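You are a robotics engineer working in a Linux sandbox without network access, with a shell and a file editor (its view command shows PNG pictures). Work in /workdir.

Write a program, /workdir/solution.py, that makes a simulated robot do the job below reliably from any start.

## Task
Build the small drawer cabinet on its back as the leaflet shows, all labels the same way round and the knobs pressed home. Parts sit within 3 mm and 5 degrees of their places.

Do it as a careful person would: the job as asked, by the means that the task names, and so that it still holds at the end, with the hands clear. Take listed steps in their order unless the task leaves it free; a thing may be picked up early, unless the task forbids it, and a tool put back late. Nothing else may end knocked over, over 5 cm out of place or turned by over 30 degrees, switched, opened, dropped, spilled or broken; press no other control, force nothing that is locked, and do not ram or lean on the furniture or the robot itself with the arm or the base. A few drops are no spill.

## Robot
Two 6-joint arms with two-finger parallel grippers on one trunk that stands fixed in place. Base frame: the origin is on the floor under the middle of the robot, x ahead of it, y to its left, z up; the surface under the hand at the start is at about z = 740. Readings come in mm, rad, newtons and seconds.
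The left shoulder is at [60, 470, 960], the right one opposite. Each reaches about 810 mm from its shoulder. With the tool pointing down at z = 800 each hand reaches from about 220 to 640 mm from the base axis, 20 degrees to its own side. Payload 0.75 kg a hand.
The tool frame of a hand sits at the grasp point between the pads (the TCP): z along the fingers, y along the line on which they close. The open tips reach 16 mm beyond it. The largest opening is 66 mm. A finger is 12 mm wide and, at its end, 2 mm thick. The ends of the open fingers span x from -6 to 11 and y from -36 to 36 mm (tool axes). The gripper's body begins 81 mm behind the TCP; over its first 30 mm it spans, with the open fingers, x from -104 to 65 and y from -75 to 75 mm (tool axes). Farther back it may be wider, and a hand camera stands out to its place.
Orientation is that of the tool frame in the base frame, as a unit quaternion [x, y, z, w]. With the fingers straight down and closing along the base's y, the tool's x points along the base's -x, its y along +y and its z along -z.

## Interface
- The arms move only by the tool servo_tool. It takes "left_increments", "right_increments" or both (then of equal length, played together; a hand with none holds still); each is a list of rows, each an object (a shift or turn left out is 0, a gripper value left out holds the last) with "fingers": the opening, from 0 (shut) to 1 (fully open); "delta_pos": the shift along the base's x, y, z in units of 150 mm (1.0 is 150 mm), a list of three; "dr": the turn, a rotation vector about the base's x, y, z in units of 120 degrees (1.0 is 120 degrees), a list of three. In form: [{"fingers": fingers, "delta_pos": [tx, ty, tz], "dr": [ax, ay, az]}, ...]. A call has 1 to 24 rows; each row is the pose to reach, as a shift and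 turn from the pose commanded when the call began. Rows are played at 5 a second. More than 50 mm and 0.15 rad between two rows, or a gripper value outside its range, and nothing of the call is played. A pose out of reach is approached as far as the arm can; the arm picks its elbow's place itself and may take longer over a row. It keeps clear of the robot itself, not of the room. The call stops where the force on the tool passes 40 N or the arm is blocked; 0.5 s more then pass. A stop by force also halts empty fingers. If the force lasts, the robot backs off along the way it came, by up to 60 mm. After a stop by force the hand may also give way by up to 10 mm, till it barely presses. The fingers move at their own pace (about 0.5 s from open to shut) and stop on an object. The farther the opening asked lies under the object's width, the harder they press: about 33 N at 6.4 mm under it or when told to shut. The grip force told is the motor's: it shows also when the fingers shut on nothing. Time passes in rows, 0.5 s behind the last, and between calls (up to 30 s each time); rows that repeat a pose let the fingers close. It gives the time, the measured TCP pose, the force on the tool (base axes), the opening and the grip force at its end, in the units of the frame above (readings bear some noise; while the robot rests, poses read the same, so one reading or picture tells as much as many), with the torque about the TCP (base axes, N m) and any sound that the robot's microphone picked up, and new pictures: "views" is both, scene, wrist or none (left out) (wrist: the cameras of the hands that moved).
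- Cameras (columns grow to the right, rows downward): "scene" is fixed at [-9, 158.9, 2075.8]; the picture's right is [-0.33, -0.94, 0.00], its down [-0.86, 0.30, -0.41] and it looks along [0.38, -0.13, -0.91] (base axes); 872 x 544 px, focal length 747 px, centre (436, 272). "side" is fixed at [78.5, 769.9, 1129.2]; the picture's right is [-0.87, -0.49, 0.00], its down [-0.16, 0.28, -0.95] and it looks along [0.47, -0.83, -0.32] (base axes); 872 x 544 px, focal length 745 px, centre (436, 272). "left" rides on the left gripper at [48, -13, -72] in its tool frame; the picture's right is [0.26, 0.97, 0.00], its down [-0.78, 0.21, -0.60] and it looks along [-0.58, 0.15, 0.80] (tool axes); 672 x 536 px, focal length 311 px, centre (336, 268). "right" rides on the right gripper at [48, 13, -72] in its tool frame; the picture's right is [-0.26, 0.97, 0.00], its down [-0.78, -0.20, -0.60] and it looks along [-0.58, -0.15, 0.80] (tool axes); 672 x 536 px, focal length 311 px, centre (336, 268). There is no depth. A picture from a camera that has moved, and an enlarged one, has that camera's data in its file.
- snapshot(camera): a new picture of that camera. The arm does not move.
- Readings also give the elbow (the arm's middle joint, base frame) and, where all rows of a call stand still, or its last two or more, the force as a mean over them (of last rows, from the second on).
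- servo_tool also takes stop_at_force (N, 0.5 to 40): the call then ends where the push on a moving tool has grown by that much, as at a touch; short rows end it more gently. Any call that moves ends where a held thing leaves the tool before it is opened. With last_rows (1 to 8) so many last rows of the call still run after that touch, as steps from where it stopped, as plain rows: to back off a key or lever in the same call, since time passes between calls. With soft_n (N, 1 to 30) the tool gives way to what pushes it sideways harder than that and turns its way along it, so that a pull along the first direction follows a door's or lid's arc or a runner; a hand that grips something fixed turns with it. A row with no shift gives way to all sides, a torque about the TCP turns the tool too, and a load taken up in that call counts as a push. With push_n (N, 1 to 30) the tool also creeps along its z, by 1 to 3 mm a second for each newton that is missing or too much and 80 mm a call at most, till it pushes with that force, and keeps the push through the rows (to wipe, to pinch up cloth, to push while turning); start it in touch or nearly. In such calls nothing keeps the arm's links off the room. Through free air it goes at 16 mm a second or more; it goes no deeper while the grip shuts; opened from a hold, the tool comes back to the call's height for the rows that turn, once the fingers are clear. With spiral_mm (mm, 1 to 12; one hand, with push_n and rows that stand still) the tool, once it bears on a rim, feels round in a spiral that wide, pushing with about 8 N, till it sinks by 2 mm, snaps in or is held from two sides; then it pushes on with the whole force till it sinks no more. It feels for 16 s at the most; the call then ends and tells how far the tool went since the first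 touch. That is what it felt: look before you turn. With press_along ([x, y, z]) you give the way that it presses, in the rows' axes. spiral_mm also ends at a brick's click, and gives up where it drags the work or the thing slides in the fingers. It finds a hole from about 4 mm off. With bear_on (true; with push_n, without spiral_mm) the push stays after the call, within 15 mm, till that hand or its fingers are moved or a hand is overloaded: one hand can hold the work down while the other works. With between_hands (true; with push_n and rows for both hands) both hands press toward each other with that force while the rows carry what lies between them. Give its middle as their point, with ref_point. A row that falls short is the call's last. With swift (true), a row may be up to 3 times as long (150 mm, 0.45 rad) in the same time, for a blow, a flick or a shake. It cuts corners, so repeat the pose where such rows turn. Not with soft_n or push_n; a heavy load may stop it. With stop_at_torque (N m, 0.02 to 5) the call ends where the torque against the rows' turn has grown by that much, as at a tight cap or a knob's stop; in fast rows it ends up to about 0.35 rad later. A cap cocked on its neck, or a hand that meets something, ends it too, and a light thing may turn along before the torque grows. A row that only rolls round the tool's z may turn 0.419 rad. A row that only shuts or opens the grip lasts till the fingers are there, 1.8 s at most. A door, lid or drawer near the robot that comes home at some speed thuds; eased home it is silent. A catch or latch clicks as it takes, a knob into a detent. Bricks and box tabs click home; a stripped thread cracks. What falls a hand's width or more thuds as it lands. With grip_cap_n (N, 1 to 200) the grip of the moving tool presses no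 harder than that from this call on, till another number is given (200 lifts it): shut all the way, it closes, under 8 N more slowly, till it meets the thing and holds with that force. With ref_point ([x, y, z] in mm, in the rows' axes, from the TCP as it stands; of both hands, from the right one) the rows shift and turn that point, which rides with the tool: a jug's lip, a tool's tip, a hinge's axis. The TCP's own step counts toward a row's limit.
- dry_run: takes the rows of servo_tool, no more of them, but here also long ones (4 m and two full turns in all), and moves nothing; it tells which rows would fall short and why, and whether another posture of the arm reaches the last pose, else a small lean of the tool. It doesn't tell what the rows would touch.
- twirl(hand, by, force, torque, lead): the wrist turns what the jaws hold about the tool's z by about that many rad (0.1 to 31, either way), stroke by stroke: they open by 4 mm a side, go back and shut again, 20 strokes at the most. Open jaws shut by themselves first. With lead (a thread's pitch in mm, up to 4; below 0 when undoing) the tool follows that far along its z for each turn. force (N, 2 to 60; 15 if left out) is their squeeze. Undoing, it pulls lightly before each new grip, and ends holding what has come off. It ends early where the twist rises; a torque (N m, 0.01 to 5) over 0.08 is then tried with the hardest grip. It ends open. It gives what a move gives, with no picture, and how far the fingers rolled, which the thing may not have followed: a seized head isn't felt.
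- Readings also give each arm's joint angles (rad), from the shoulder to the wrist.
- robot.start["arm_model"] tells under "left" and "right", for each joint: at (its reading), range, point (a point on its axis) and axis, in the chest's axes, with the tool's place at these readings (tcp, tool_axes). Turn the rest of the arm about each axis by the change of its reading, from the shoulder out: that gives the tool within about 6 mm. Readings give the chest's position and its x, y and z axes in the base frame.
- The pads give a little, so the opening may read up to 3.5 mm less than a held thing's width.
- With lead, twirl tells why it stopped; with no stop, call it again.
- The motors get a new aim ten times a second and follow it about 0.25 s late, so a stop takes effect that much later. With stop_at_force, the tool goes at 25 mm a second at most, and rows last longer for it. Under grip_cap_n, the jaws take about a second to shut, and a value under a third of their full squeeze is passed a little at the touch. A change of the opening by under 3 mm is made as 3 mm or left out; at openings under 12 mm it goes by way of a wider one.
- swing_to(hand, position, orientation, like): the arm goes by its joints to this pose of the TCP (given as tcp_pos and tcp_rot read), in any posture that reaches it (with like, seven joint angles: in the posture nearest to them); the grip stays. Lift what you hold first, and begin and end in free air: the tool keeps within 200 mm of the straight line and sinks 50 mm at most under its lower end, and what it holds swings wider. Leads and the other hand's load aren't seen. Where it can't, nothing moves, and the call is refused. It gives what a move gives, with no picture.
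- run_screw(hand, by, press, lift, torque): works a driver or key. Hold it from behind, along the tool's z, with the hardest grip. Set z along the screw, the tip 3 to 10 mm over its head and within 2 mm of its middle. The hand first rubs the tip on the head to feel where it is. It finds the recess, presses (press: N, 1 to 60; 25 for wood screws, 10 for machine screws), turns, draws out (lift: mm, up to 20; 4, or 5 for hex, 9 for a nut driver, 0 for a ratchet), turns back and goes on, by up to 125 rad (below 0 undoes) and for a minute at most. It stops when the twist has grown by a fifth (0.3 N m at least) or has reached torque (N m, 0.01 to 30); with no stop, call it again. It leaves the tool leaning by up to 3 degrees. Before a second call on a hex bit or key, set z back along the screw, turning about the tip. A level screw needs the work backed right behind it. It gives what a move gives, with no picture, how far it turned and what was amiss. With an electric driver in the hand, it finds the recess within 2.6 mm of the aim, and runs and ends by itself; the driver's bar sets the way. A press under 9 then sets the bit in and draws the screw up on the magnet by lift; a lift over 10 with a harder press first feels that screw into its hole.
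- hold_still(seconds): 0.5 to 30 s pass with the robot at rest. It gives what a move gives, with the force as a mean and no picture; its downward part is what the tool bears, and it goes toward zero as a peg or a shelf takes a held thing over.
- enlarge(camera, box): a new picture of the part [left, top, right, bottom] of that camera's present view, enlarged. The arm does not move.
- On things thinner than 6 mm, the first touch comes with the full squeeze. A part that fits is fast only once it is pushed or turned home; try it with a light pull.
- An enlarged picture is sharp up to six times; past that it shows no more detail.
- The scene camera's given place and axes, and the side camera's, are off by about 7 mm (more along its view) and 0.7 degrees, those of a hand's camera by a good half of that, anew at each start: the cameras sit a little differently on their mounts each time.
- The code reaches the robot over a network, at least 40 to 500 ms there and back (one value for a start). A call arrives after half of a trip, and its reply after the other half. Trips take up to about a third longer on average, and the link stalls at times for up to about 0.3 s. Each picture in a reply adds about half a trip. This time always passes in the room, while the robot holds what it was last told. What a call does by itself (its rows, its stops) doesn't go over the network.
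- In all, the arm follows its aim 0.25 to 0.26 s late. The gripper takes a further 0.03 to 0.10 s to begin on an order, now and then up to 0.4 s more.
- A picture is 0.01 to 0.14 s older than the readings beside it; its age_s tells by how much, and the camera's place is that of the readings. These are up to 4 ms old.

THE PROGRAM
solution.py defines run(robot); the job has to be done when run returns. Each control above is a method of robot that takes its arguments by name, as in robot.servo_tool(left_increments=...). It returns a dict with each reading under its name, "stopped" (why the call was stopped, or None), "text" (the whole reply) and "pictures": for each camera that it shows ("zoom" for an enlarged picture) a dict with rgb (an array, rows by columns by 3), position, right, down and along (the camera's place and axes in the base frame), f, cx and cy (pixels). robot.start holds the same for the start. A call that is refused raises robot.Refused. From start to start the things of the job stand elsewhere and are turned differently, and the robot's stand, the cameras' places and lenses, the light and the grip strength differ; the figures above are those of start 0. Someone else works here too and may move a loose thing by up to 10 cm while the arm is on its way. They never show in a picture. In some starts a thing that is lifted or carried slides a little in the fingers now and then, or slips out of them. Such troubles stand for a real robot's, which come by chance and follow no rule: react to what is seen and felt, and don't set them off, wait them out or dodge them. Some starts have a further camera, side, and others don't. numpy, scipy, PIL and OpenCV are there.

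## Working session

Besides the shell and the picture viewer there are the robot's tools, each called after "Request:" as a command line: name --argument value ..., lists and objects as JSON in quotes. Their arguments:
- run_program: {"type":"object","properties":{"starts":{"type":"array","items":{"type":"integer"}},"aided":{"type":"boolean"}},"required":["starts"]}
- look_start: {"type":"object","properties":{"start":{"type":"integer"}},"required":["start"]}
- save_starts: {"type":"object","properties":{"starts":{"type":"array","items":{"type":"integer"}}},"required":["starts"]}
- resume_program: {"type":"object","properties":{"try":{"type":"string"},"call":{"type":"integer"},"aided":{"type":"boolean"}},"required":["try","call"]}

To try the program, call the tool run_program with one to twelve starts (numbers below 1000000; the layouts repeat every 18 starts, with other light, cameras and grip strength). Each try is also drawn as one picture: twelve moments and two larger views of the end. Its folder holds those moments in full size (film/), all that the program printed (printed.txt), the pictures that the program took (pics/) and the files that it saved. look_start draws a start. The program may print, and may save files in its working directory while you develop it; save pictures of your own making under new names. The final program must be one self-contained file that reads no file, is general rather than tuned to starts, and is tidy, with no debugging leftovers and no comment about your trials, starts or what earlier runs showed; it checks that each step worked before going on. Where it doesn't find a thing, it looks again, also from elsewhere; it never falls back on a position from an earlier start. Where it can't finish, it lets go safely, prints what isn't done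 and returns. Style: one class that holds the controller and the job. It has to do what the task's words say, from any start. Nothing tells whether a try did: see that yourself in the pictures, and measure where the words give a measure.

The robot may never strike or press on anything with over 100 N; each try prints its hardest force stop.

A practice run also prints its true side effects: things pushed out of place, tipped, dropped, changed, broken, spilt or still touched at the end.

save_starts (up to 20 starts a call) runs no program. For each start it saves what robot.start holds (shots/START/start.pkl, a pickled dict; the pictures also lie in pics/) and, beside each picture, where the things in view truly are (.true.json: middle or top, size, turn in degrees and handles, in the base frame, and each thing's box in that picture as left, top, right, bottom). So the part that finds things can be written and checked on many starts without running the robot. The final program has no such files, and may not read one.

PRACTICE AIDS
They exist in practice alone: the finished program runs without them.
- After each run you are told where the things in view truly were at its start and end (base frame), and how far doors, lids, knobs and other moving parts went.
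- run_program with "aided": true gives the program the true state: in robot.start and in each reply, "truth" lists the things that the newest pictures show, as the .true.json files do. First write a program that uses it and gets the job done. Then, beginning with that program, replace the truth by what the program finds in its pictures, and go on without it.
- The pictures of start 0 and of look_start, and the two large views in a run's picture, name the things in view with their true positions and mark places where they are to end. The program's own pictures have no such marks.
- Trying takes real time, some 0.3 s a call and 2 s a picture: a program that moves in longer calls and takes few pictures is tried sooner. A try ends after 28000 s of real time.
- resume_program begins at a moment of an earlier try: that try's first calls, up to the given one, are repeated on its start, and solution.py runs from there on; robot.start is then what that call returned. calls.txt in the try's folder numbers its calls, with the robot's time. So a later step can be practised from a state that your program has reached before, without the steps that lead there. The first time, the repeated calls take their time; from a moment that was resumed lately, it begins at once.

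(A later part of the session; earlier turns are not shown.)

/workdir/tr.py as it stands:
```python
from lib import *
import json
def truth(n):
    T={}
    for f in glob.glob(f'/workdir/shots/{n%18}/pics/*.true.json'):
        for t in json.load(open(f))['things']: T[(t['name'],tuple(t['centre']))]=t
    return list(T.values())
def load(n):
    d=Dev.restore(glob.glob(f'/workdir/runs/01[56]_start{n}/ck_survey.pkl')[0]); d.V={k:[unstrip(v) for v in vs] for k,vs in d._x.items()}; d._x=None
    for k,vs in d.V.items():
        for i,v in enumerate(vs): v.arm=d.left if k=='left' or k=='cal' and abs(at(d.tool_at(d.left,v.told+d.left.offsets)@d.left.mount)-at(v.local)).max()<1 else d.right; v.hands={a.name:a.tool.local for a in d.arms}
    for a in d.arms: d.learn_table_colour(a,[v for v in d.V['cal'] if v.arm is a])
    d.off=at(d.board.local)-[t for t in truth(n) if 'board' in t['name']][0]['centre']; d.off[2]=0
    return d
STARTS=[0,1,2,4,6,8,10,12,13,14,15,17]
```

```bash
cd /workdir && ls && wc -l p/*.py x/*.py t/*.py devkit.py tr.py && cat mk.sh && cat p/a_geom.py p/b_kit.py
```

```text
__pycache__
an1.py
an10.py
an11.py
an12.py
an13.py
an14.py
an15.py
an1b.py
an2.py
an3.py
an4.py
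an5.py
an6.py
an7.py
an8.py
an9.py
dev0.py
devkit.py
kin0.py
lib.py
lib0.py
mk.sh
mont.py
p
pics
rows.pkl
runs
shots
solution.py
start0
t
tr.py
v
vis0.py
vis1.py
x
   129 p/a_geom.py
   176 p/b_kit.py
   293 p/c_arm.py
   227 p/d_see.py
   219 p/e_find.py
   106 p/f_hand.py
     3 p/z_run.py
    11 x/cal.py
    12 x/e1.py
    35 x/e10.py
    21 x/e11.py
    42 x/e12.py
    30 x/e13.py
    28 x/e2.py
    31 x/e3.py
    27 x/e4.py
    29 x/e5.py
    53 x/e6.py
    27 x/e7.py
    15 x/e8.py
    62 x/e9.py
    16 x/fr.py
    13 x/survey.py
    24 t/dr0.py
    28 t/dr1.py
    12 t/dr2.py
     5 t/dr3.py
    10 t/dr4.py
    16 t/dr5.py
    17 t/fr.py
    19 t/fr2.py
    10 t/fr3.py
     9 t/lag.py
     9 t/lk.py
     7 t/log.py
    13 t/ortho.py
    37 t/rack.py
    20 t/reach.py
    19 t/stiff.py
    17 t/tips.py
    38 t/tips2.py
    32 t/tips3.py
    41 t/tips4.py
    19 t/w1.py
    77 devkit.py
    15 tr.py
  2099 total
#!/bin/bash
# mk.sh [experiment file] [resume checkpoint]: builds lib.py (offline) and solution.py
cd /workdir
cat p/[a-y]_*.py devkit.py > lib.py
if [ -z "$1" ]; then cat p/[a-z]_*.py > solution.py; else cat lib.py "$1" > solution.py; fi
if [ -n "$2" ]; then echo "RESUME = '/workdir/$2'" >> solution.py; python -c "
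from lib import *
print('resume at call', Dev.restore('$2')._n)"; fi
python -m py_compile solution.py
"""Builds the small drawer cabinet on its back with two arms and their hand cameras.

Lengths are in mm. A pose is a 4 x 4 matrix, and a box is the matrix that maps the cube
[-1, 1]^3 onto it. Most helpers take whole stacks of them.
"""
from types import SimpleNamespace as Record

import cv2
import numpy as np
from scipy.optimize import least_squares, linear_sum_assignment
from scipy.spatial.transform import Rotation

X, Y, Z = np.eye(3)
CUBE = np.array([(x, y, z) for x in (-1, 1) for y in (-1, 1) for z in (-1, 1)], float)


# ---------------------------------------------------------------------------- geometry

def pose(axes=np.eye(3), place=np.zeros(3)):
    T = np.zeros(np.broadcast_shapes(np.shape(axes)[:-2], np.shape(place)[:-1]) + (4, 4))
    T[..., :3, :3], T[..., :3, 3], T[..., 3, 3] = axes, place, 1
    return T


def spin(vector):
    vector = np.asarray(vector, float)
    return Rotation.from_rotvec(vector.reshape(-1, 3)).as_matrix().reshape(vector.shape + (3,))


def unspin(axes):
    return Rotation.from_matrix(axes.reshape(-1, 3, 3)).as_rotvec().reshape(axes.shape[:-1])


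def shift(x=0, y=0, z=0):
    return pose(place=np.stack(np.broadcast_arrays(x, y, z), -1))


def turn(axis, degrees):
    return pose(spin(np.radians(degrees)[..., None] * axis))


def flat(x, y, z, degrees):
    return shift(x, y, z) @ turn(Z, degrees)


def twist(six):
    return pose(spin(six[..., 3:]), six[..., :3])


def untwist(T):
    return np.concatenate([T[..., :3, 3], unspin(T[..., :3, :3])], -1)


def inv(T):
    back = np.swapaxes(T[..., :3, :3], -1, -2)
    return pose(back, -(back @ T[..., :3, 3:])[..., 0])


def apply(T, points):
    return np.atleast_2d(points) @ np.swapaxes(T[..., :3, :3], -1, -2) + T[..., None, :3, 3]


def at(T):
    return T[..., :3, 3]


def heading(vector):
    return np.degrees(np.arctan2(vector[..., 1], vector[..., 0]))


def wrap(degrees, period=360):
    return (degrees + period / 2) % period - period / 2


def norm(vector):
    return np.linalg.norm(vector, axis=-1)


def grid(*ranges):
    return [a.ravel() for a in np.meshgrid(*ranges, indexing="ij")]


def between(A, B, share):
    """The poses at these shares of the straight way from A to B."""
    share = np.asarray(share, float)[..., None]
    return pose(A[:3, :3] @ spin(share * unspin(A[:3, :3].T @ B[:3, :3])), at(A) + share * (at(B) - at(A)))


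def boxes(*spans):
    """Boxes from rows of x0, x1, y0, y1, z0, z1."""
    spans = np.reshape(spans, (-1, 3, 2)).astype(float)
    return pose(np.eye(3) * np.ptp(spans, axis=2)[:, None] / 2, spans.mean(2))


def grown(some, margin):
    some = some.copy()
    some[..., :3, :3] *= 1 + margin / np.linalg.norm(some[..., :3, :3], axis=-2, keepdims=True)
    return some


def gap(movers, others, far=40.0):
    """For each stack of boxes in movers, its least distance from the others (separating axes)."""
    out = np.full(len(movers), far)
    a, b = np.linalg.norm(movers[..., :3, :3], axis=-2), np.linalg.norm(others[:, :3, :3], axis=-2)
    axes = others[:, :3, :3] / b[:, None]
    offsets = np.einsum("pnmi,mij->pnmj", at(movers)[:, :, None] - at(others), axes, optimize=True)
    p, n, m = np.nonzero(norm(np.maximum(abs(offsets) - b, 0)) - norm(a)[..., None] < far)
    a, b, t = a[p, n], b[m], offsets[p, n, m]
    R = np.swapaxes(axes[m], 1, 2) @ (movers[p, n, :3, :3] / a[:, None])
    S, i, j = abs(R), [1, 2, 0], [2, 0, 1]
    faces = abs(t) - b - (S * a[:, None]).sum(2)
    own_faces = abs((R * t[..., None]).sum(1)) - a - (S * b[..., None]).sum(1)
    crossed = (abs(t[:, j, None] * R[:, i] - t[:, i, None] * R[:, j]) - 0.05
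               - b[:, i, None] * S[:, j] - b[:, j, None] * S[:, i]
               - a[:, None, i] * S[..., j] - a[:, None, j] * S[..., i]) / np.sqrt(np.maximum(1 - R * R, 1e-6))
    np.minimum.at(out, p, np.hstack([faces, own_faces, crossed.reshape(-1, 9)]).max(1))
    return out


def hidden(eye, points, screens):
    """Which points lie in or behind any of the boxes, seen from the eye."""
    back = np.linalg.inv(screens)
    origin = apply(back, eye[None]).astype(np.float32)
    rays = ((points - eye) @ np.swapaxes(back[:, :3, :3], 1, 2) + 1e-9).astype(np.float32)
    middle, half = -origin / rays, 1 / abs(rays)
    enter, leave = (middle - half).max(2), (middle + half).min(2)
    return ((enter < leave) & (enter > 0) & (enter < 1)).any(0)


# ---------------------------------------------------------------------------- the kit
# A part's frame has its origin in the middle of its underside and x along its length.

TABLE = 740.0
BOARD_TOP, GROOVE_FLOOR, CARCASS_TOP = 12.0, 4.0, 100.0
GROOVE_X, HOUSINGS = 95.5, (-81.0, -27.0, 27.0, 81.0)
RACK_FLOOR, RACK_SLOTS = 8.0, 36.0 * np.arange(-3, 4)
TRAY_TOP = 12.0
NO_SIDE = np.zeros(3)


def outline(x0, x1, y0, y1, z, bright=1):
    """The edges of a level rectangle, each with the side on which the picture is brighter."""
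    return [((x0, y0, z), (x1, y0, z), bright * Y), ((x0, y1, z), (x1, y1, z), -bright * Y),
            ((x0, y0, z), (x0, y1, z), bright * X), ((x1, y0, z), (x1, y1, z), -bright * X)]


def posts(xs, ys, z0, z1):
    return [((x, y, z0), (x, y, z1), NO_SIDE) for x in xs for y in ys]


def make_shape(kind, size, edges, solid=None, marks=(), step=3.0):
    """A part's hull, the boxes that hide things, points along its edges, and telling bright-dark pairs."""
    hull = boxes((-size[0] / 2, size[0] / 2, -size[1] / 2, size[1] / 2, 0, size[2]))
    rows = []
    for a, b, bright in edges:
        a, b = np.array(a, float), np.array(b, float)
        count = max(1, int(norm(b - a) / step))
        rows += [(a + (b - a) * (k + 0.5) / count, (b - a) / norm(b - a), bright) for k in range(count)]
    points, along, bright = np.swapaxes(rows, 0, 1)
    return Record(kind=kind, size=np.array(size, float), hull=hull, points=points, along=along, bright=bright,
                  solid=grown(hull if solid is None else boxes(*solid), -0.12),
                  marks=np.array(marks or [(NO_SIDE, NO_SIDE)], float))


def board_shape():
    edges = outline(-111, 111, -99, 99, BOARD_TOP)
    for x in (-GROOVE_X, GROOVE_X):
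        edges += outline(x - 4.8, x + 4.8, -89.3, 89.3, BOARD_TOP, -1)
    return make_shape("board", (222, 198, BOARD_TOP), edges, step=4.0)


def side_shape():
    """The housings face +y."""
    ends = [-89] + [x + d for x in HOUSINGS for d in (-3.3, 3.3)] + [89]
    front, _, *short = outline(-89, 89, -4.5, 4.5, 96)
    edges = [front] + short + posts((-89, 89), (-4.5, 4.5), 0, 96) + outline(-89, 89, -4.5, 4.5, 0, 0)[:2]
    solid = [(-89, 89, -4.5, 1.5, 0, 96)]
    for x0, x1 in zip(ends[::2], ends[1::2]):
        solid.append((x0, x1, -4.5, 4.5, 0, 96))
        edges.append(((x0, 4.5, 96), (x1, 4.5, 96), -Y))
    for x in HOUSINGS:
        back, _, *cheeks = outline(x - 3.3, x + 3.3, 1.5, 4.5, 96, -1)
        edges += [back] + cheeks + posts((x - 3.3, x + 3.3), (4.5,), 0, 96)
    marks = [((x + s * 5.6, 3, 96), (x + s, 3, 96)) for x in HOUSINGS for s in (-1, 1)]
    return make_shape("side", (178, 9, 96), edges, solid, marks)


def panel_shape(kind, length, slot=None, marks=()):
    a = length / 2
    edges = posts((-a, a), (-3, 3), 0, 88) + outline(-a, a, -3, 3, 0, 0)[:2]
    if slot is None:
        return make_shape(kind, (length, 6, 88), edges + outline(-a, a, -3, 3, 88))
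    edges += posts((-3.3, 3.3), (-3, 3), *slot) + outline(-3.3, 3.3, -3, 3, 44, 0)[:2]
    for x0, x1 in [(-a, -3.3), (3.3, a)] if slot[1] == 88 else [(-a, a)]:
        edges += outline(x0, x1, -3, 3, 88)
    solid = [(-a, -3.3, -3, 3, 0, 88), (3.3, a, -3, 3, 0, 88), (-a, a, -3, 3, 44 - slot[0], 88 - slot[0])]
    return make_shape(kind, (length, 6, 88), edges, solid, marks)


def ring(radius, z, bright, count=12):
    """The edges of a level circle; bright is 1 where its inside is the brighter side."""
    rim = apply(turn(Z, np.arange(count + 1) * 360 / count), X)[:, 0] * radius / np.cos(np.pi / count)
    return [(a + z * Z, b + z * Z, -bright * (a + b)) for a, b in zip(rim, rim[1:])]


def drawer_shape(length):
    """It stands on its back with the coloured front on top; the label lies toward -y, the open side toward +y."""
    a = length / 2
    edges = (outline(-a, a, -23.5, 23.5, 88, 0) + outline(-a, a, -23.5, 23.5, 82, 0) + outline(-a, a, -23.5, 21.5, 0, 0)
             + posts((-a, a), (-23.5, 21.5), 0, 82) + outline(-22, 22, -20.5, -11.5, 88) + ring(4, 88, 0)
             + posts((4 - a, a - 4), (21.5,), 5, 82) + outline(4 - a, a - 4, 0, 21.5, 5, 0)[1:2])
    solid = [(-a, a, -23.5, 23.5, 82, 88), (-a, a, -23.5, -19.5, 0, 88), (-a, a, -23.5, 21.5, 0, 5),
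             (-a, 4 - a, -23.5, 21.5, 0, 88), (a - 4, a, -23.5, 21.5, 0, 88)]
    shape = make_shape("drawer", (length, 47, 88), edges, solid)
    xs, ys, zs = np.linspace(8 - a, a - 8, int(a / 6)), (-15, -5, 5, 15), range(12, 80, 12)
    shape.painted = np.vstack([np.transpose(g) for g in (
        grid(xs, ys[1:], (82, 88)), grid(xs, (-23.5, 23.5), 85), grid((-a, a), ys, 85))])
    shape.bare = np.vstack([np.transpose(g) for g in (
        grid(xs, (-23.5, -19.5), zs), grid(xs, ys, (0, 5)), grid((-a, 4 - a, a - 4, a), ys, zs))])
    return shape


BOARD, SIDE = board_shape(), side_shape()
PLAIN = panel_shape("plain panel", 187)
SLOTTED = panel_shape("slotted panel", 187, (44, 88),
                      [((s * 7, y, 88), (s * 1.5, y, 88)) for s in (-1, 1) for y in (-1, 1)])
UPRIGHT = panel_shape("upright", 101, (0, 44),
                      [((s * 45, 0, 88), (s * x, 0, 88)) for s in (-1, 1) for x in (56, 65, 75, 85)])
RACK = make_shape("rack", (200, 250, 30), outline(-100, 100, -125, 125, RACK_FLOOR, 0),
                  [(-100, 100, -125, 125, 0, RACK_FLOOR), (-45, 45, -125, 125, 0, 30)])
TRAY = make_shape("tray", (300, 250, TRAY_TOP), outline(-150, 150, -125, 125, TRAY_TOP, 0), step=5.0)
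LEAFLET = make_shape("leaflet", (4, 420, 297), posts((0,), (-210, 210), 0, 297) + outline(0, 1, -210, 210, 0, 0)[2:3])
DRAWER, WIDE_DRAWER = drawer_shape(87), drawer_shape(181)
# The drawers as the leaflet places them: name, shape, x and y on the board.
DRAWERS = [("wide", WIDE_DRAWER, 0, -54), ("green", DRAWER, -47, 0), ("blue", DRAWER, 47, 0),
           ("red", DRAWER, -47, 54), ("yellow", DRAWER, 47, 54)]
# Colours, counted from the table's: ranges of log red/green, log blue/green and log green.
TINTS = {"table": [(-0.12, 0.1, -0.13, 0.1, -1.2, 0.6)],
         "wide": [(0.06, 0.23, 0.07, 0.32, -0.4, 9), (0.06, 0.36, 0.02, 0.32, 0.25, 9)],
         "green": [(-9, -0.1, -9, -0.08, -9, 9)],
         "blue": [(-9, 0.1, 0.34, 9, -9, 9)],
         "red": [(0.75, 9, -0.3, 0.3, -9, 9)],
         "yellow": [(0.15, 0.6, -9, -0.34, 0.12, 9), (0.15, 0.7, -9, -0.9, -9, 9)],
         "tray": [(0.3, 0.75, -0.45, 0.02, -1.5, 0.05)],
         "wood": [(0.18, 0.55, -0.35, 0.1, -0.15, 9)],
         "paper": [(0.12, 0.36, -0.03, 0.2, 0.15, 9)]}


# ---------------------------------------------------------------------------- the robot

JOINTS = [0, 1, 3, 4, 5, 6]
# What each joint lags by (rad): a fixed part, and a part for each mm that the wrist is held out.
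SAG = np.array([(0, 3.1, -8, 0, -1, 0), (0, -0.0475, 0, 0, 0, 0)]) * 1e-3
FRICTION = np.array([(2.2, 0, 5.8, 2, 2.4, 2), (0, 0.029, 0, 0, 0, 0)]) * 1e-3
STIFFNESS = np.array([43, 265, 227, 10, 37, 10]) * 1e3  # N mm for each rad of lag
OFFSET_SPREAD = (0.015, 0.012, 0.012, 0.04, 0.025, 0.045)  # how far the joints may be off their readings, rad
TIP, FULL_OPENING = 16.0, 66.0
PALM = boxes((-19, 21, -76, 76, -96, -70), (-36, 34, -76, 76, -99, -93), (-39, 26, -23, 23, -132, -86),
             (-114, -39, -23, 23, -139, -92), (20, 68, -28, 28, -95, -68), (-36, 36, -36, 36, -215, -130))
# A finger in slices: x0, x1, how far its inner and outer faces stand from the opening, z0, z1.
FINGER = np.array([(-5, 10, 0, 4.5, 10, 16), (-7, 12, 0.5, 7.5, 4, 10), (-10, 14, 1, 11, -4, 4),
                   (-13, 18, 2, 16, -14, -4), (-19, 23, 3, 21, -28, -14), (-26, 31, 4, 27, -70, -28)])
ROBOT_BODY = boxes((-200, 180, -640, 640, 700, 835), (-60, 150, 380, 560, 835, 910),
                   (-60, 150, -560, -380, 835, 910), (-200, 60, -120, 120, 835, 1700))
WALL = boxes((-400, 1000, -800, -605, 700, 1700))  # the table's right end stands at a wall


def fingertip_shape():
    """The outline of the fully open fingertips, as a hand's camera sees it."""
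    edges = []
    for mirror in (1, 1, 1), (1, -1, 1):
        a, b, c, d, e = np.array([(11.5, 42.85, 0), (8.26, 36, 16.1), (8.26, 32.8, 16.1), (-1.2, 32.8, 16.1),
                                  (-7.16, 34.45, 0)]) * mirror
        edges += [(a, b, X), (c, d, -Y * mirror), (d, e, -Y * mirror)]
    return make_shape("fingertips", (1, 1, 1), edges, step=1.0)


FINGERTIPS = fingertip_shape()
PINCH, APPROACH = 12.0, 55.0  # how far beyond the TCP the fingers pinch; how far back a grip begins


def pinches(xs, leans, height, width, opening, near=30, tolerance=1.5):
    """Tool poses that close across a part's y from above and lean along its length."""
    x, lean, half_turn = grid(xs, leans, (0, 180))
    poses = shift(x, 0, height) @ turn(Y, lean) @ turn(Z, half_turn) @ turn(X, 180) @ shift(-3.5, 0, -PINCH)
    return Record(poses=poses, width=width, opening=opening, near=near, tolerance=tolerance,
                  cost=(x / 70) ** 2 + (lean / 55) ** 2)


# Rounds of an edge fit: search width (px), number of guesses, their spread, shrinking tolerances (px).
FINE = [(4, 1, 0.0, (2, 1.5, 1.5)), (4, 1, 0.0, (1.5, 1.5))]
NEAR = [(12, 40, 0.7, (5, 4, 3, 2, 2))] + FINE
WIDE = [(40, 150, 1.0, (12, 8, 6, 4, 3, 3)), (10, 30, 0.2, (4, 3, 2, 2))] + FINE


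def freedom(mm, rad, up=None, tilt=None):
    """How far a pose may be off: three shifts and three turns in its own axes."""
    tilt = rad if tilt is None else tilt
    return np.array([mm, mm, mm if up is None else up, tilt, tilt, rad], float)


class Setback(Exception):
    """A step did not work out."""
```

```bash
cd /workdir && cat p/c_arm.py
```

```text
class CabinetBuilder:
    """The controller of both arms, and the job."""

    def __init__(self, robot):
        self.robot = robot
        self.random = np.random.default_rng(0)
        self.left, self.right = self.arms = [self.make_arm(name) for name in ("left", "right")]
        self.things = []
        self.room = np.concatenate([ROBOT_BODY, WALL, boxes((180, 1000, -900, 900, 700, TABLE))])
        self.unexplored = boxes((180, 1000, -900, 900, TABLE, TABLE + 125), (580, 1000, -900, 900, TABLE, 1100))
        self.board = None
        self.sightings, self.album = [], []
        self.read(robot.start)
        for arm in self.arms:
            picture = robot.start["pictures"][arm.name]
            arm.aim, arm.sent = arm.q, self.order(arm, arm.q)
            arm.mount = arm.told_mount = inv(arm.tool.local) @ self.camera_pose(picture)
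            arm.lens, arm.frame = self.lens(picture), np.array(picture["rgb"].shape[1::-1])

    # ------------------------------------------------------------------------ frames

    @staticmethod
    def node(local, parent=None, **more):
        return Record(local=local, parent=parent, **more)

    def world(self, node, view=None):
        """The node's pose in the base frame: now, or with the hands where they were in a view."""
        if node.parent is not None:
            return self.world(node.parent, view) @ node.local
        hand = next((arm.name for arm in self.arms if arm.tool is node), None)
        return view.hands[hand] if view and hand else node.local

    def attach(self, node, parent):
        T = self.world(node)
        node.local, node.parent = T if parent is None else inv(self.world(parent)) @ T, parent

    def rides_on(self, node, carrier):
        return node is not None and (node is carrier or self.rides_on(node.parent, carrier))

    def add_thing(self, name, shape, T):
        self.things.append(self.node(T, name=name, shape=shape, placed=False))
        return self.things[-1]

    # ------------------------------------------------------------------------ kinematics
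    # Joint angles q are the true ones: the motors' readings plus the calibrated offsets.

    def make_arm(self, name):
        model, chest = self.robot.start["arm_model"][name], np.array(self.robot.start["chest position"])
        angles, axes, points, limits = (np.array(model[k], float)[JOINTS] for k in ("at", "axis", "point", "range"))
        arm = Record(name=name, axes=axes / norm(axes)[:, None], points=points + chest, limits=limits,
                     offsets=np.zeros(6), base=np.eye(4), tool=self.node(np.eye(4)), held=None,
                     sag=np.zeros(6), slack=np.zeros(6), in_step=False, fingers=FULL_OPENING, tips_sighting=None)
        links = self.links(arm, -angles)
        # With all angles at zero the arm stands straight up, every axis along one of the base's.
        arm.zero = links[5] @ pose(np.transpose(model["tool_axes"]), model["tcp"] + chest)
        arm.axes = np.round([L[:3, :3] @ a for L, a in zip(links, arm.axes)])
        arm.points = np.array([apply(L, p)[0] for L, p in zip(links, arm.points)])
        arm.points[:, 1], arm.points[3:, 0] = arm.points[0, 1], arm.points[2, 0]
        arm.zero = pose(np.round(arm.zero[:3, :3]), (*arm.points[5, :2], arm.zero[2, 3]))
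        arm.shoulder = arm.points[1]
        arm.limbs = pose(place=arm.shoulder) @ boxes((-35, 45, -45, 45, 80, 320), (25, 95, -40, 40, 270, 610))
        return arm

    @staticmethod
    def links(arm, q):
        T, links = np.eye(4), []
        for k in range(6):
            axes = spin(q[..., k, None] * arm.axes[k])
            T = T @ pose(axes, arm.points[k] - axes @ arm.points[k])
            links.append(T)
        return links

    def forward(self, arm, q):
        return self.links(arm, q)[5] @ arm.zero

    def inverse(self, arm, T):
        """The angles for a pose, elbow up and wrist bent down."""
        motion = T @ inv(arm.zero)
        upper, fore = arm.points[2] - arm.shoulder, arm.points[4] - arm.points[2]
        wrist = apply(motion, arm.points[4])[..., 0, :] - arm.shoulder
        a, b, lean = norm(upper), norm(fore), np.arctan2(upper[0], upper[2])
        bend = np.arccos(np.clip((norm(wrist) ** 2 - a * a - b * b) / (2 * a * b), -1, 1))
        q = np.zeros(T.shape[:-2] + (6,))
        q[..., 0] = arm.axes[0, 2] * np.arctan2(wrist[..., 1], wrist[..., 0])
        q[..., 1] = (np.arctan2(norm(wrist[..., :2]), wrist[..., 2]) - lean
                     - np.arctan2(b * np.sin(bend), a + b * np.cos(bend)))
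        q[..., 2] = bend + lean - np.arctan2(fore[0], fore[2])
        basis = np.column_stack([arm.axes[3], arm.axes[4], np.cross(arm.axes[3], arm.axes[4])])
        M = basis.T @ (inv(self.links(arm, q)[2]) @ motion)[..., :3, :3] @ basis
        q[..., 3] = np.arctan2(M[..., 1, 0], -M[..., 2, 0])
        q[..., 4] = np.arctan2(np.hypot(M[..., 1, 0], M[..., 2, 0]), M[..., 0, 0])
        q[..., 5] = np.arctan2(M[..., 0, 1], M[..., 0, 2]) * np.sign(arm.axes[3] @ arm.axes[5])
        return q

    def angles(self, arm, T):
        return self.inverse(arm, inv(arm.base) @ T)

    def tool_at(self, arm, q):
        return arm.base @ self.forward(arm, q)

    @staticmethod
    def ease(arm, q):
        """Above 0 where the arm can take up these angles; 1 where it has plenty of room."""
        q = q - arm.offsets
        low, high = arm.limits[:, 0] + 0.07, arm.limits[:, 1] - 0.07
        low[[0, 2, 3, 4]], high[[0, 2, 3]] = (-1.0, 0.52, -2.0, 0.2), (1.9, 2.6, 2.0)
        return np.minimum((np.minimum(q - low, high - q) / (0.3, 0.3, 0.5, 0.3, 0.3, 0.3)).min(-1), 1)

    def other(self, arm):
        return self.left if arm is self.right else self.right

    # ------------------------------------------------------------------------ keeping clear

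    @staticmethod
    def hand_boxes(opening):
        finger = FINGER + np.array([0, 0, 1, 1, 0, 0]) * opening / 2
        return np.concatenate([boxes(*finger, *finger * (1, 1, -1, -1, 1, 1)), PALM])

    def arm_boxes(self, arm, q, opening=None, load=None):
        links = self.links(arm, q)
        hand = self.hand_boxes(arm.opening if opening is None else opening)
        hand = hand if load is None else np.concatenate([hand, load])
        limbs = np.stack([links[1] @ arm.limbs[0], links[3] @ arm.limbs[1]], -3)
        return arm.base @ np.concatenate([(links[5] @ arm.zero)[..., None, :, :] @ hand, limbs], -3)

    def obstacles(self, arm=None, skip=()):
        some = [self.room, self.unexplored]
        some += [self.world(t) @ t.shape.hull for t in self.things
                 if not any(t is s for s in skip) and not (arm and t is arm.held)]
        if arm:
            some.append(self.arm_boxes(self.other(arm), self.other(arm).q))
        return np.concatenate(some)

    def clearance(self, arm, qs):
        load = arm.held.local @ arm.held.shape.hull if arm.held else None
        return gap(self.arm_boxes(arm, qs, load=load), self.obstacles(arm))

    # ------------------------------------------------------------------------ moving

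    def read(self, reply):
        for arm in self.arms:
            told = pose(Rotation.from_quat(reply[arm.name + "_tcp_rot"]).as_matrix(), reply[arm.name + "_tcp_pos"])
            arm.q = self.inverse(arm, told) + arm.offsets
            arm.tool.local = self.tool_at(arm, arm.q)
            arm.opening = reply[arm.name + "_opening"]
        return reply

    def order(self, arm, q):
        """What to tell the motors so that they come to these angles, against sag and friction."""
        wrist = apply(self.links(arm, q)[2], arm.points[4])[0] - arm.shoulder
        load = np.array([1, norm(wrist[:2])])
        return q - arm.offsets + arm.sag + load @ SAG + load @ FRICTION * arm.slack

    def resync(self, arm):
        """Rows count from the commanded pose, which a stop changes; a swing sets it anew."""
        sent = self.order(arm, arm.q)
        T = self.forward(arm, sent)
        try:
            self.read(self.robot.swing_to(hand=arm.name, position=at(T).tolist(),
                                          orientation=Rotation.from_matrix(T[:3, :3]).as_quat().tolist(),
                                          like=np.insert(sent, 2, 0).tolist()))
        except self.robot.Refused:
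            return
        arm.sent, arm.aim, arm.in_step = sent, arm.q, True

    def play(self, arm, path, fingers=None, limit=45.0, **options):
        """Runs through these joint angles, leading each joint by its sag and friction, in rows of limited length."""
        rows = [arm.sent]
        for q in path:
            arm.slack = np.clip(arm.slack + (q - arm.aim) / 0.001, -1, 1)
            arm.aim = q
            sent = self.order(arm, q)
            step = untwist(inv(self.forward(arm, rows[-1])) @ self.forward(arm, sent))
            count = int(max(norm(step[:3]) / limit, norm(step[3:]) / 0.135)) + 1
            rows += list(np.linspace(rows[-1], sent, count + 1)[1:])
        rows = rows[1:]
        if fingers is not None:
            arm.fingers = float(np.clip(fingers, 0, FULL_OPENING))
        for chunk in np.array_split(np.array(rows), -(-len(rows) // 24)):
            origin, poses = self.forward(arm, arm.sent), self.forward(arm, chunk)
            shifts, turns = (at(poses) - at(origin)) / 150, unspin(poses[:, :3, :3] @ origin[:3, :3].T) / np.radians(120)
            increments = [dict(delta_pos=s.tolist(), dr=t.tolist(), fingers=arm.fingers / FULL_OPENING)
                          for s, t in zip(shifts, turns)]
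            reply = self.read(self.robot.servo_tool(**{arm.name + "_increments": increments}, **options))
            arm.sent = chunk[-1]
            if reply["stopped"]:
                arm.sent, arm.aim, arm.slack, arm.in_step = arm.q - arm.offsets, arm.q, np.zeros(6), False
                raise Setback(f"the {arm.name} arm was stopped: {reply['stopped']}")
        return reply

    def learn_sag(self, arm):
        """In free air, what the joints lag by beyond the model is further sag."""
        arm.sag = np.clip(arm.sag + 0.6 * (arm.sent - self.order(arm, arm.q)), -0.02, 0.02)
        arm.aim = arm.q

    def joint_steps(self, arm, corners, stride=32.0):
        path = []
        for a, b in zip(corners, corners[1:]):
            poses = self.forward(arm, np.linspace(a, b, 13))
            steps = untwist(inv(poses[:-1]) @ poses[1:])
            count = int(12 * max(norm(steps[:, :3]).max() / stride, norm(steps[:, 3:]).max() * 280 / stride)) + 1
            path += list(np.linspace(a, b, count + 1)[1:])

    def raised(self, arm, q, height):
        T = self.tool_at(arm, q)
        inward = (arm.shoulder - at(T)) * (1, 1, 0)
        options = self.angles(arm, pose(place=height * (Z + np.outer((0.2, 0.6, 1.2), inward / norm(inward)))) @ T)
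        return next((o for o in options if self.ease(arm, o) > 0), q)

    def route(self, arm, goal):
        """A clear way through joint space, or None."""
        ends = self.clearance(arm, np.array([arm.q, goal]))
        for attempt in range(40):
            height = (0, 25, 60, 110, 170)[attempt % 5]
            corners = [arm.q, self.raised(arm, arm.q, height), self.raised(arm, goal, height), goal]
            if attempt >= 5:
                via = (corners[1] + corners[2]) / 2 + self.random.normal(size=6) * (0.3, 0.25, 0.3, 0.2, 0.2, 0.5)
                if self.ease(arm, via) <= 0:
                    continue
                corners.insert(2, via)
            corners = corners if height else corners[:1] + corners[2:-2] + corners[-1:]
            dense = self.joint_steps(arm, corners, 12.0)
            rows = np.arange(len(dense))
            need = np.minimum(np.minimum(ends[0] - 1 + rows, ends[1] - 1 + rows[::-1]), 18)
            if (self.clearance(arm, dense) >= need).all():
                return self.joint_steps(arm, corners)
        return None

    def travel(self, arm, goal, path=None):
        """Goes to these joint angles through free air."""
        if not arm.in_step:
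            self.resync(arm)
        path = self.route(arm, goal) if path is None else path
        if path is None and not self.other(arm).held and self.park(self.other(arm)):
            path = self.route(arm, goal)
        if path is None:
            raise Setback(f"no clear way for the {arm.name} arm")
        path = list(path)
        if arm.held and len(path) > 2:
            path = [(2 * arm.q + path[0]) / 3] + path[:-1] + [(path[-2] + 2 * goal) / 3, goal]
        self.play(arm, path + [goal] * 2)
        self.learn_sag(arm)

    def rest_angles(self, arm):
        return self.angles(arm, flat(300, arm.shoulder[1] * 0.85, 1010, 0) @ turn(Y, 180))

    def park(self, arm):
        """Takes the arm to its own side, high above the table. Tells whether it had to move."""
        if not arm.in_step:
            self.resync(arm)
        goal = self.rest_angles(arm)
        path = self.route(arm, goal) if abs(goal - arm.q).max() > 0.1 else None
        if path is not None:
            self.play(arm, path)
        return path is not None

    def glide(self, arm, *corners, stride=8.0, free=True, **options):
        """Moves the tool along straight lines through these poses. In touch with something, give free=False."""
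        poses = [self.tool_at(arm, arm.aim)]
        for T in corners:
            step = untwist(inv(poses[-1]) @ T)
            count = int(max(norm(step[:3]), 120 * norm(step[3:])) / stride) + 1
            poses += list(between(poses[-1], T, np.arange(1, count + 1) / count))
        path = self.angles(arm, np.array(poses[1:] + poses[-1:]))
        if self.ease(arm, path).min() < -0.15:
            raise Setback(f"out of the {arm.name} arm's reach")
        reply = self.play(arm, path, limit=1.3 * max(stride, 2), **options)
        if free:
            self.learn_sag(arm)
        return reply

    def loaded(self, arm, poses, points, forces):
        """What to aim at so that the soft arm, held at these poses, presses with these forces at these points."""
        q = self.angles(arm, poses)
        torques = [(L[..., :3, :3] @ axis * np.cross(points - apply(L, point)[..., 0, :], forces)).sum(-1)
                   for L, axis, point in zip(arm.base @ np.array(self.links(arm, q)), arm.axes, arm.points)]
        return self.tool_at(arm, q + np.stack(torques, -1) / STIFFNESS)

    def settle(self, arm, T, points=np.zeros((1, 3)), tolerance=0.8, height=1.5):
        """In free air, corrects the tool's pose until these points of its frame are where T puts them."""
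        for k in range(6):
            error = apply(arm.tool.local, points) - apply(T, points)
            if norm(error[:, :2]).max() < tolerance + 0.1 * k and abs(error[:, 2]).max() < height:
                return
            if k > 1 and norm(error).max() > 4:
                arm.sag = np.zeros(6)
                raise Setback(f"something is in the {arm.name} hand's way")
            self.glide(arm, T)

    def set_fingers(self, arm, opening, **options):
        return self.play(arm, [arm.aim] * 3, fingers=opening, **options)
```

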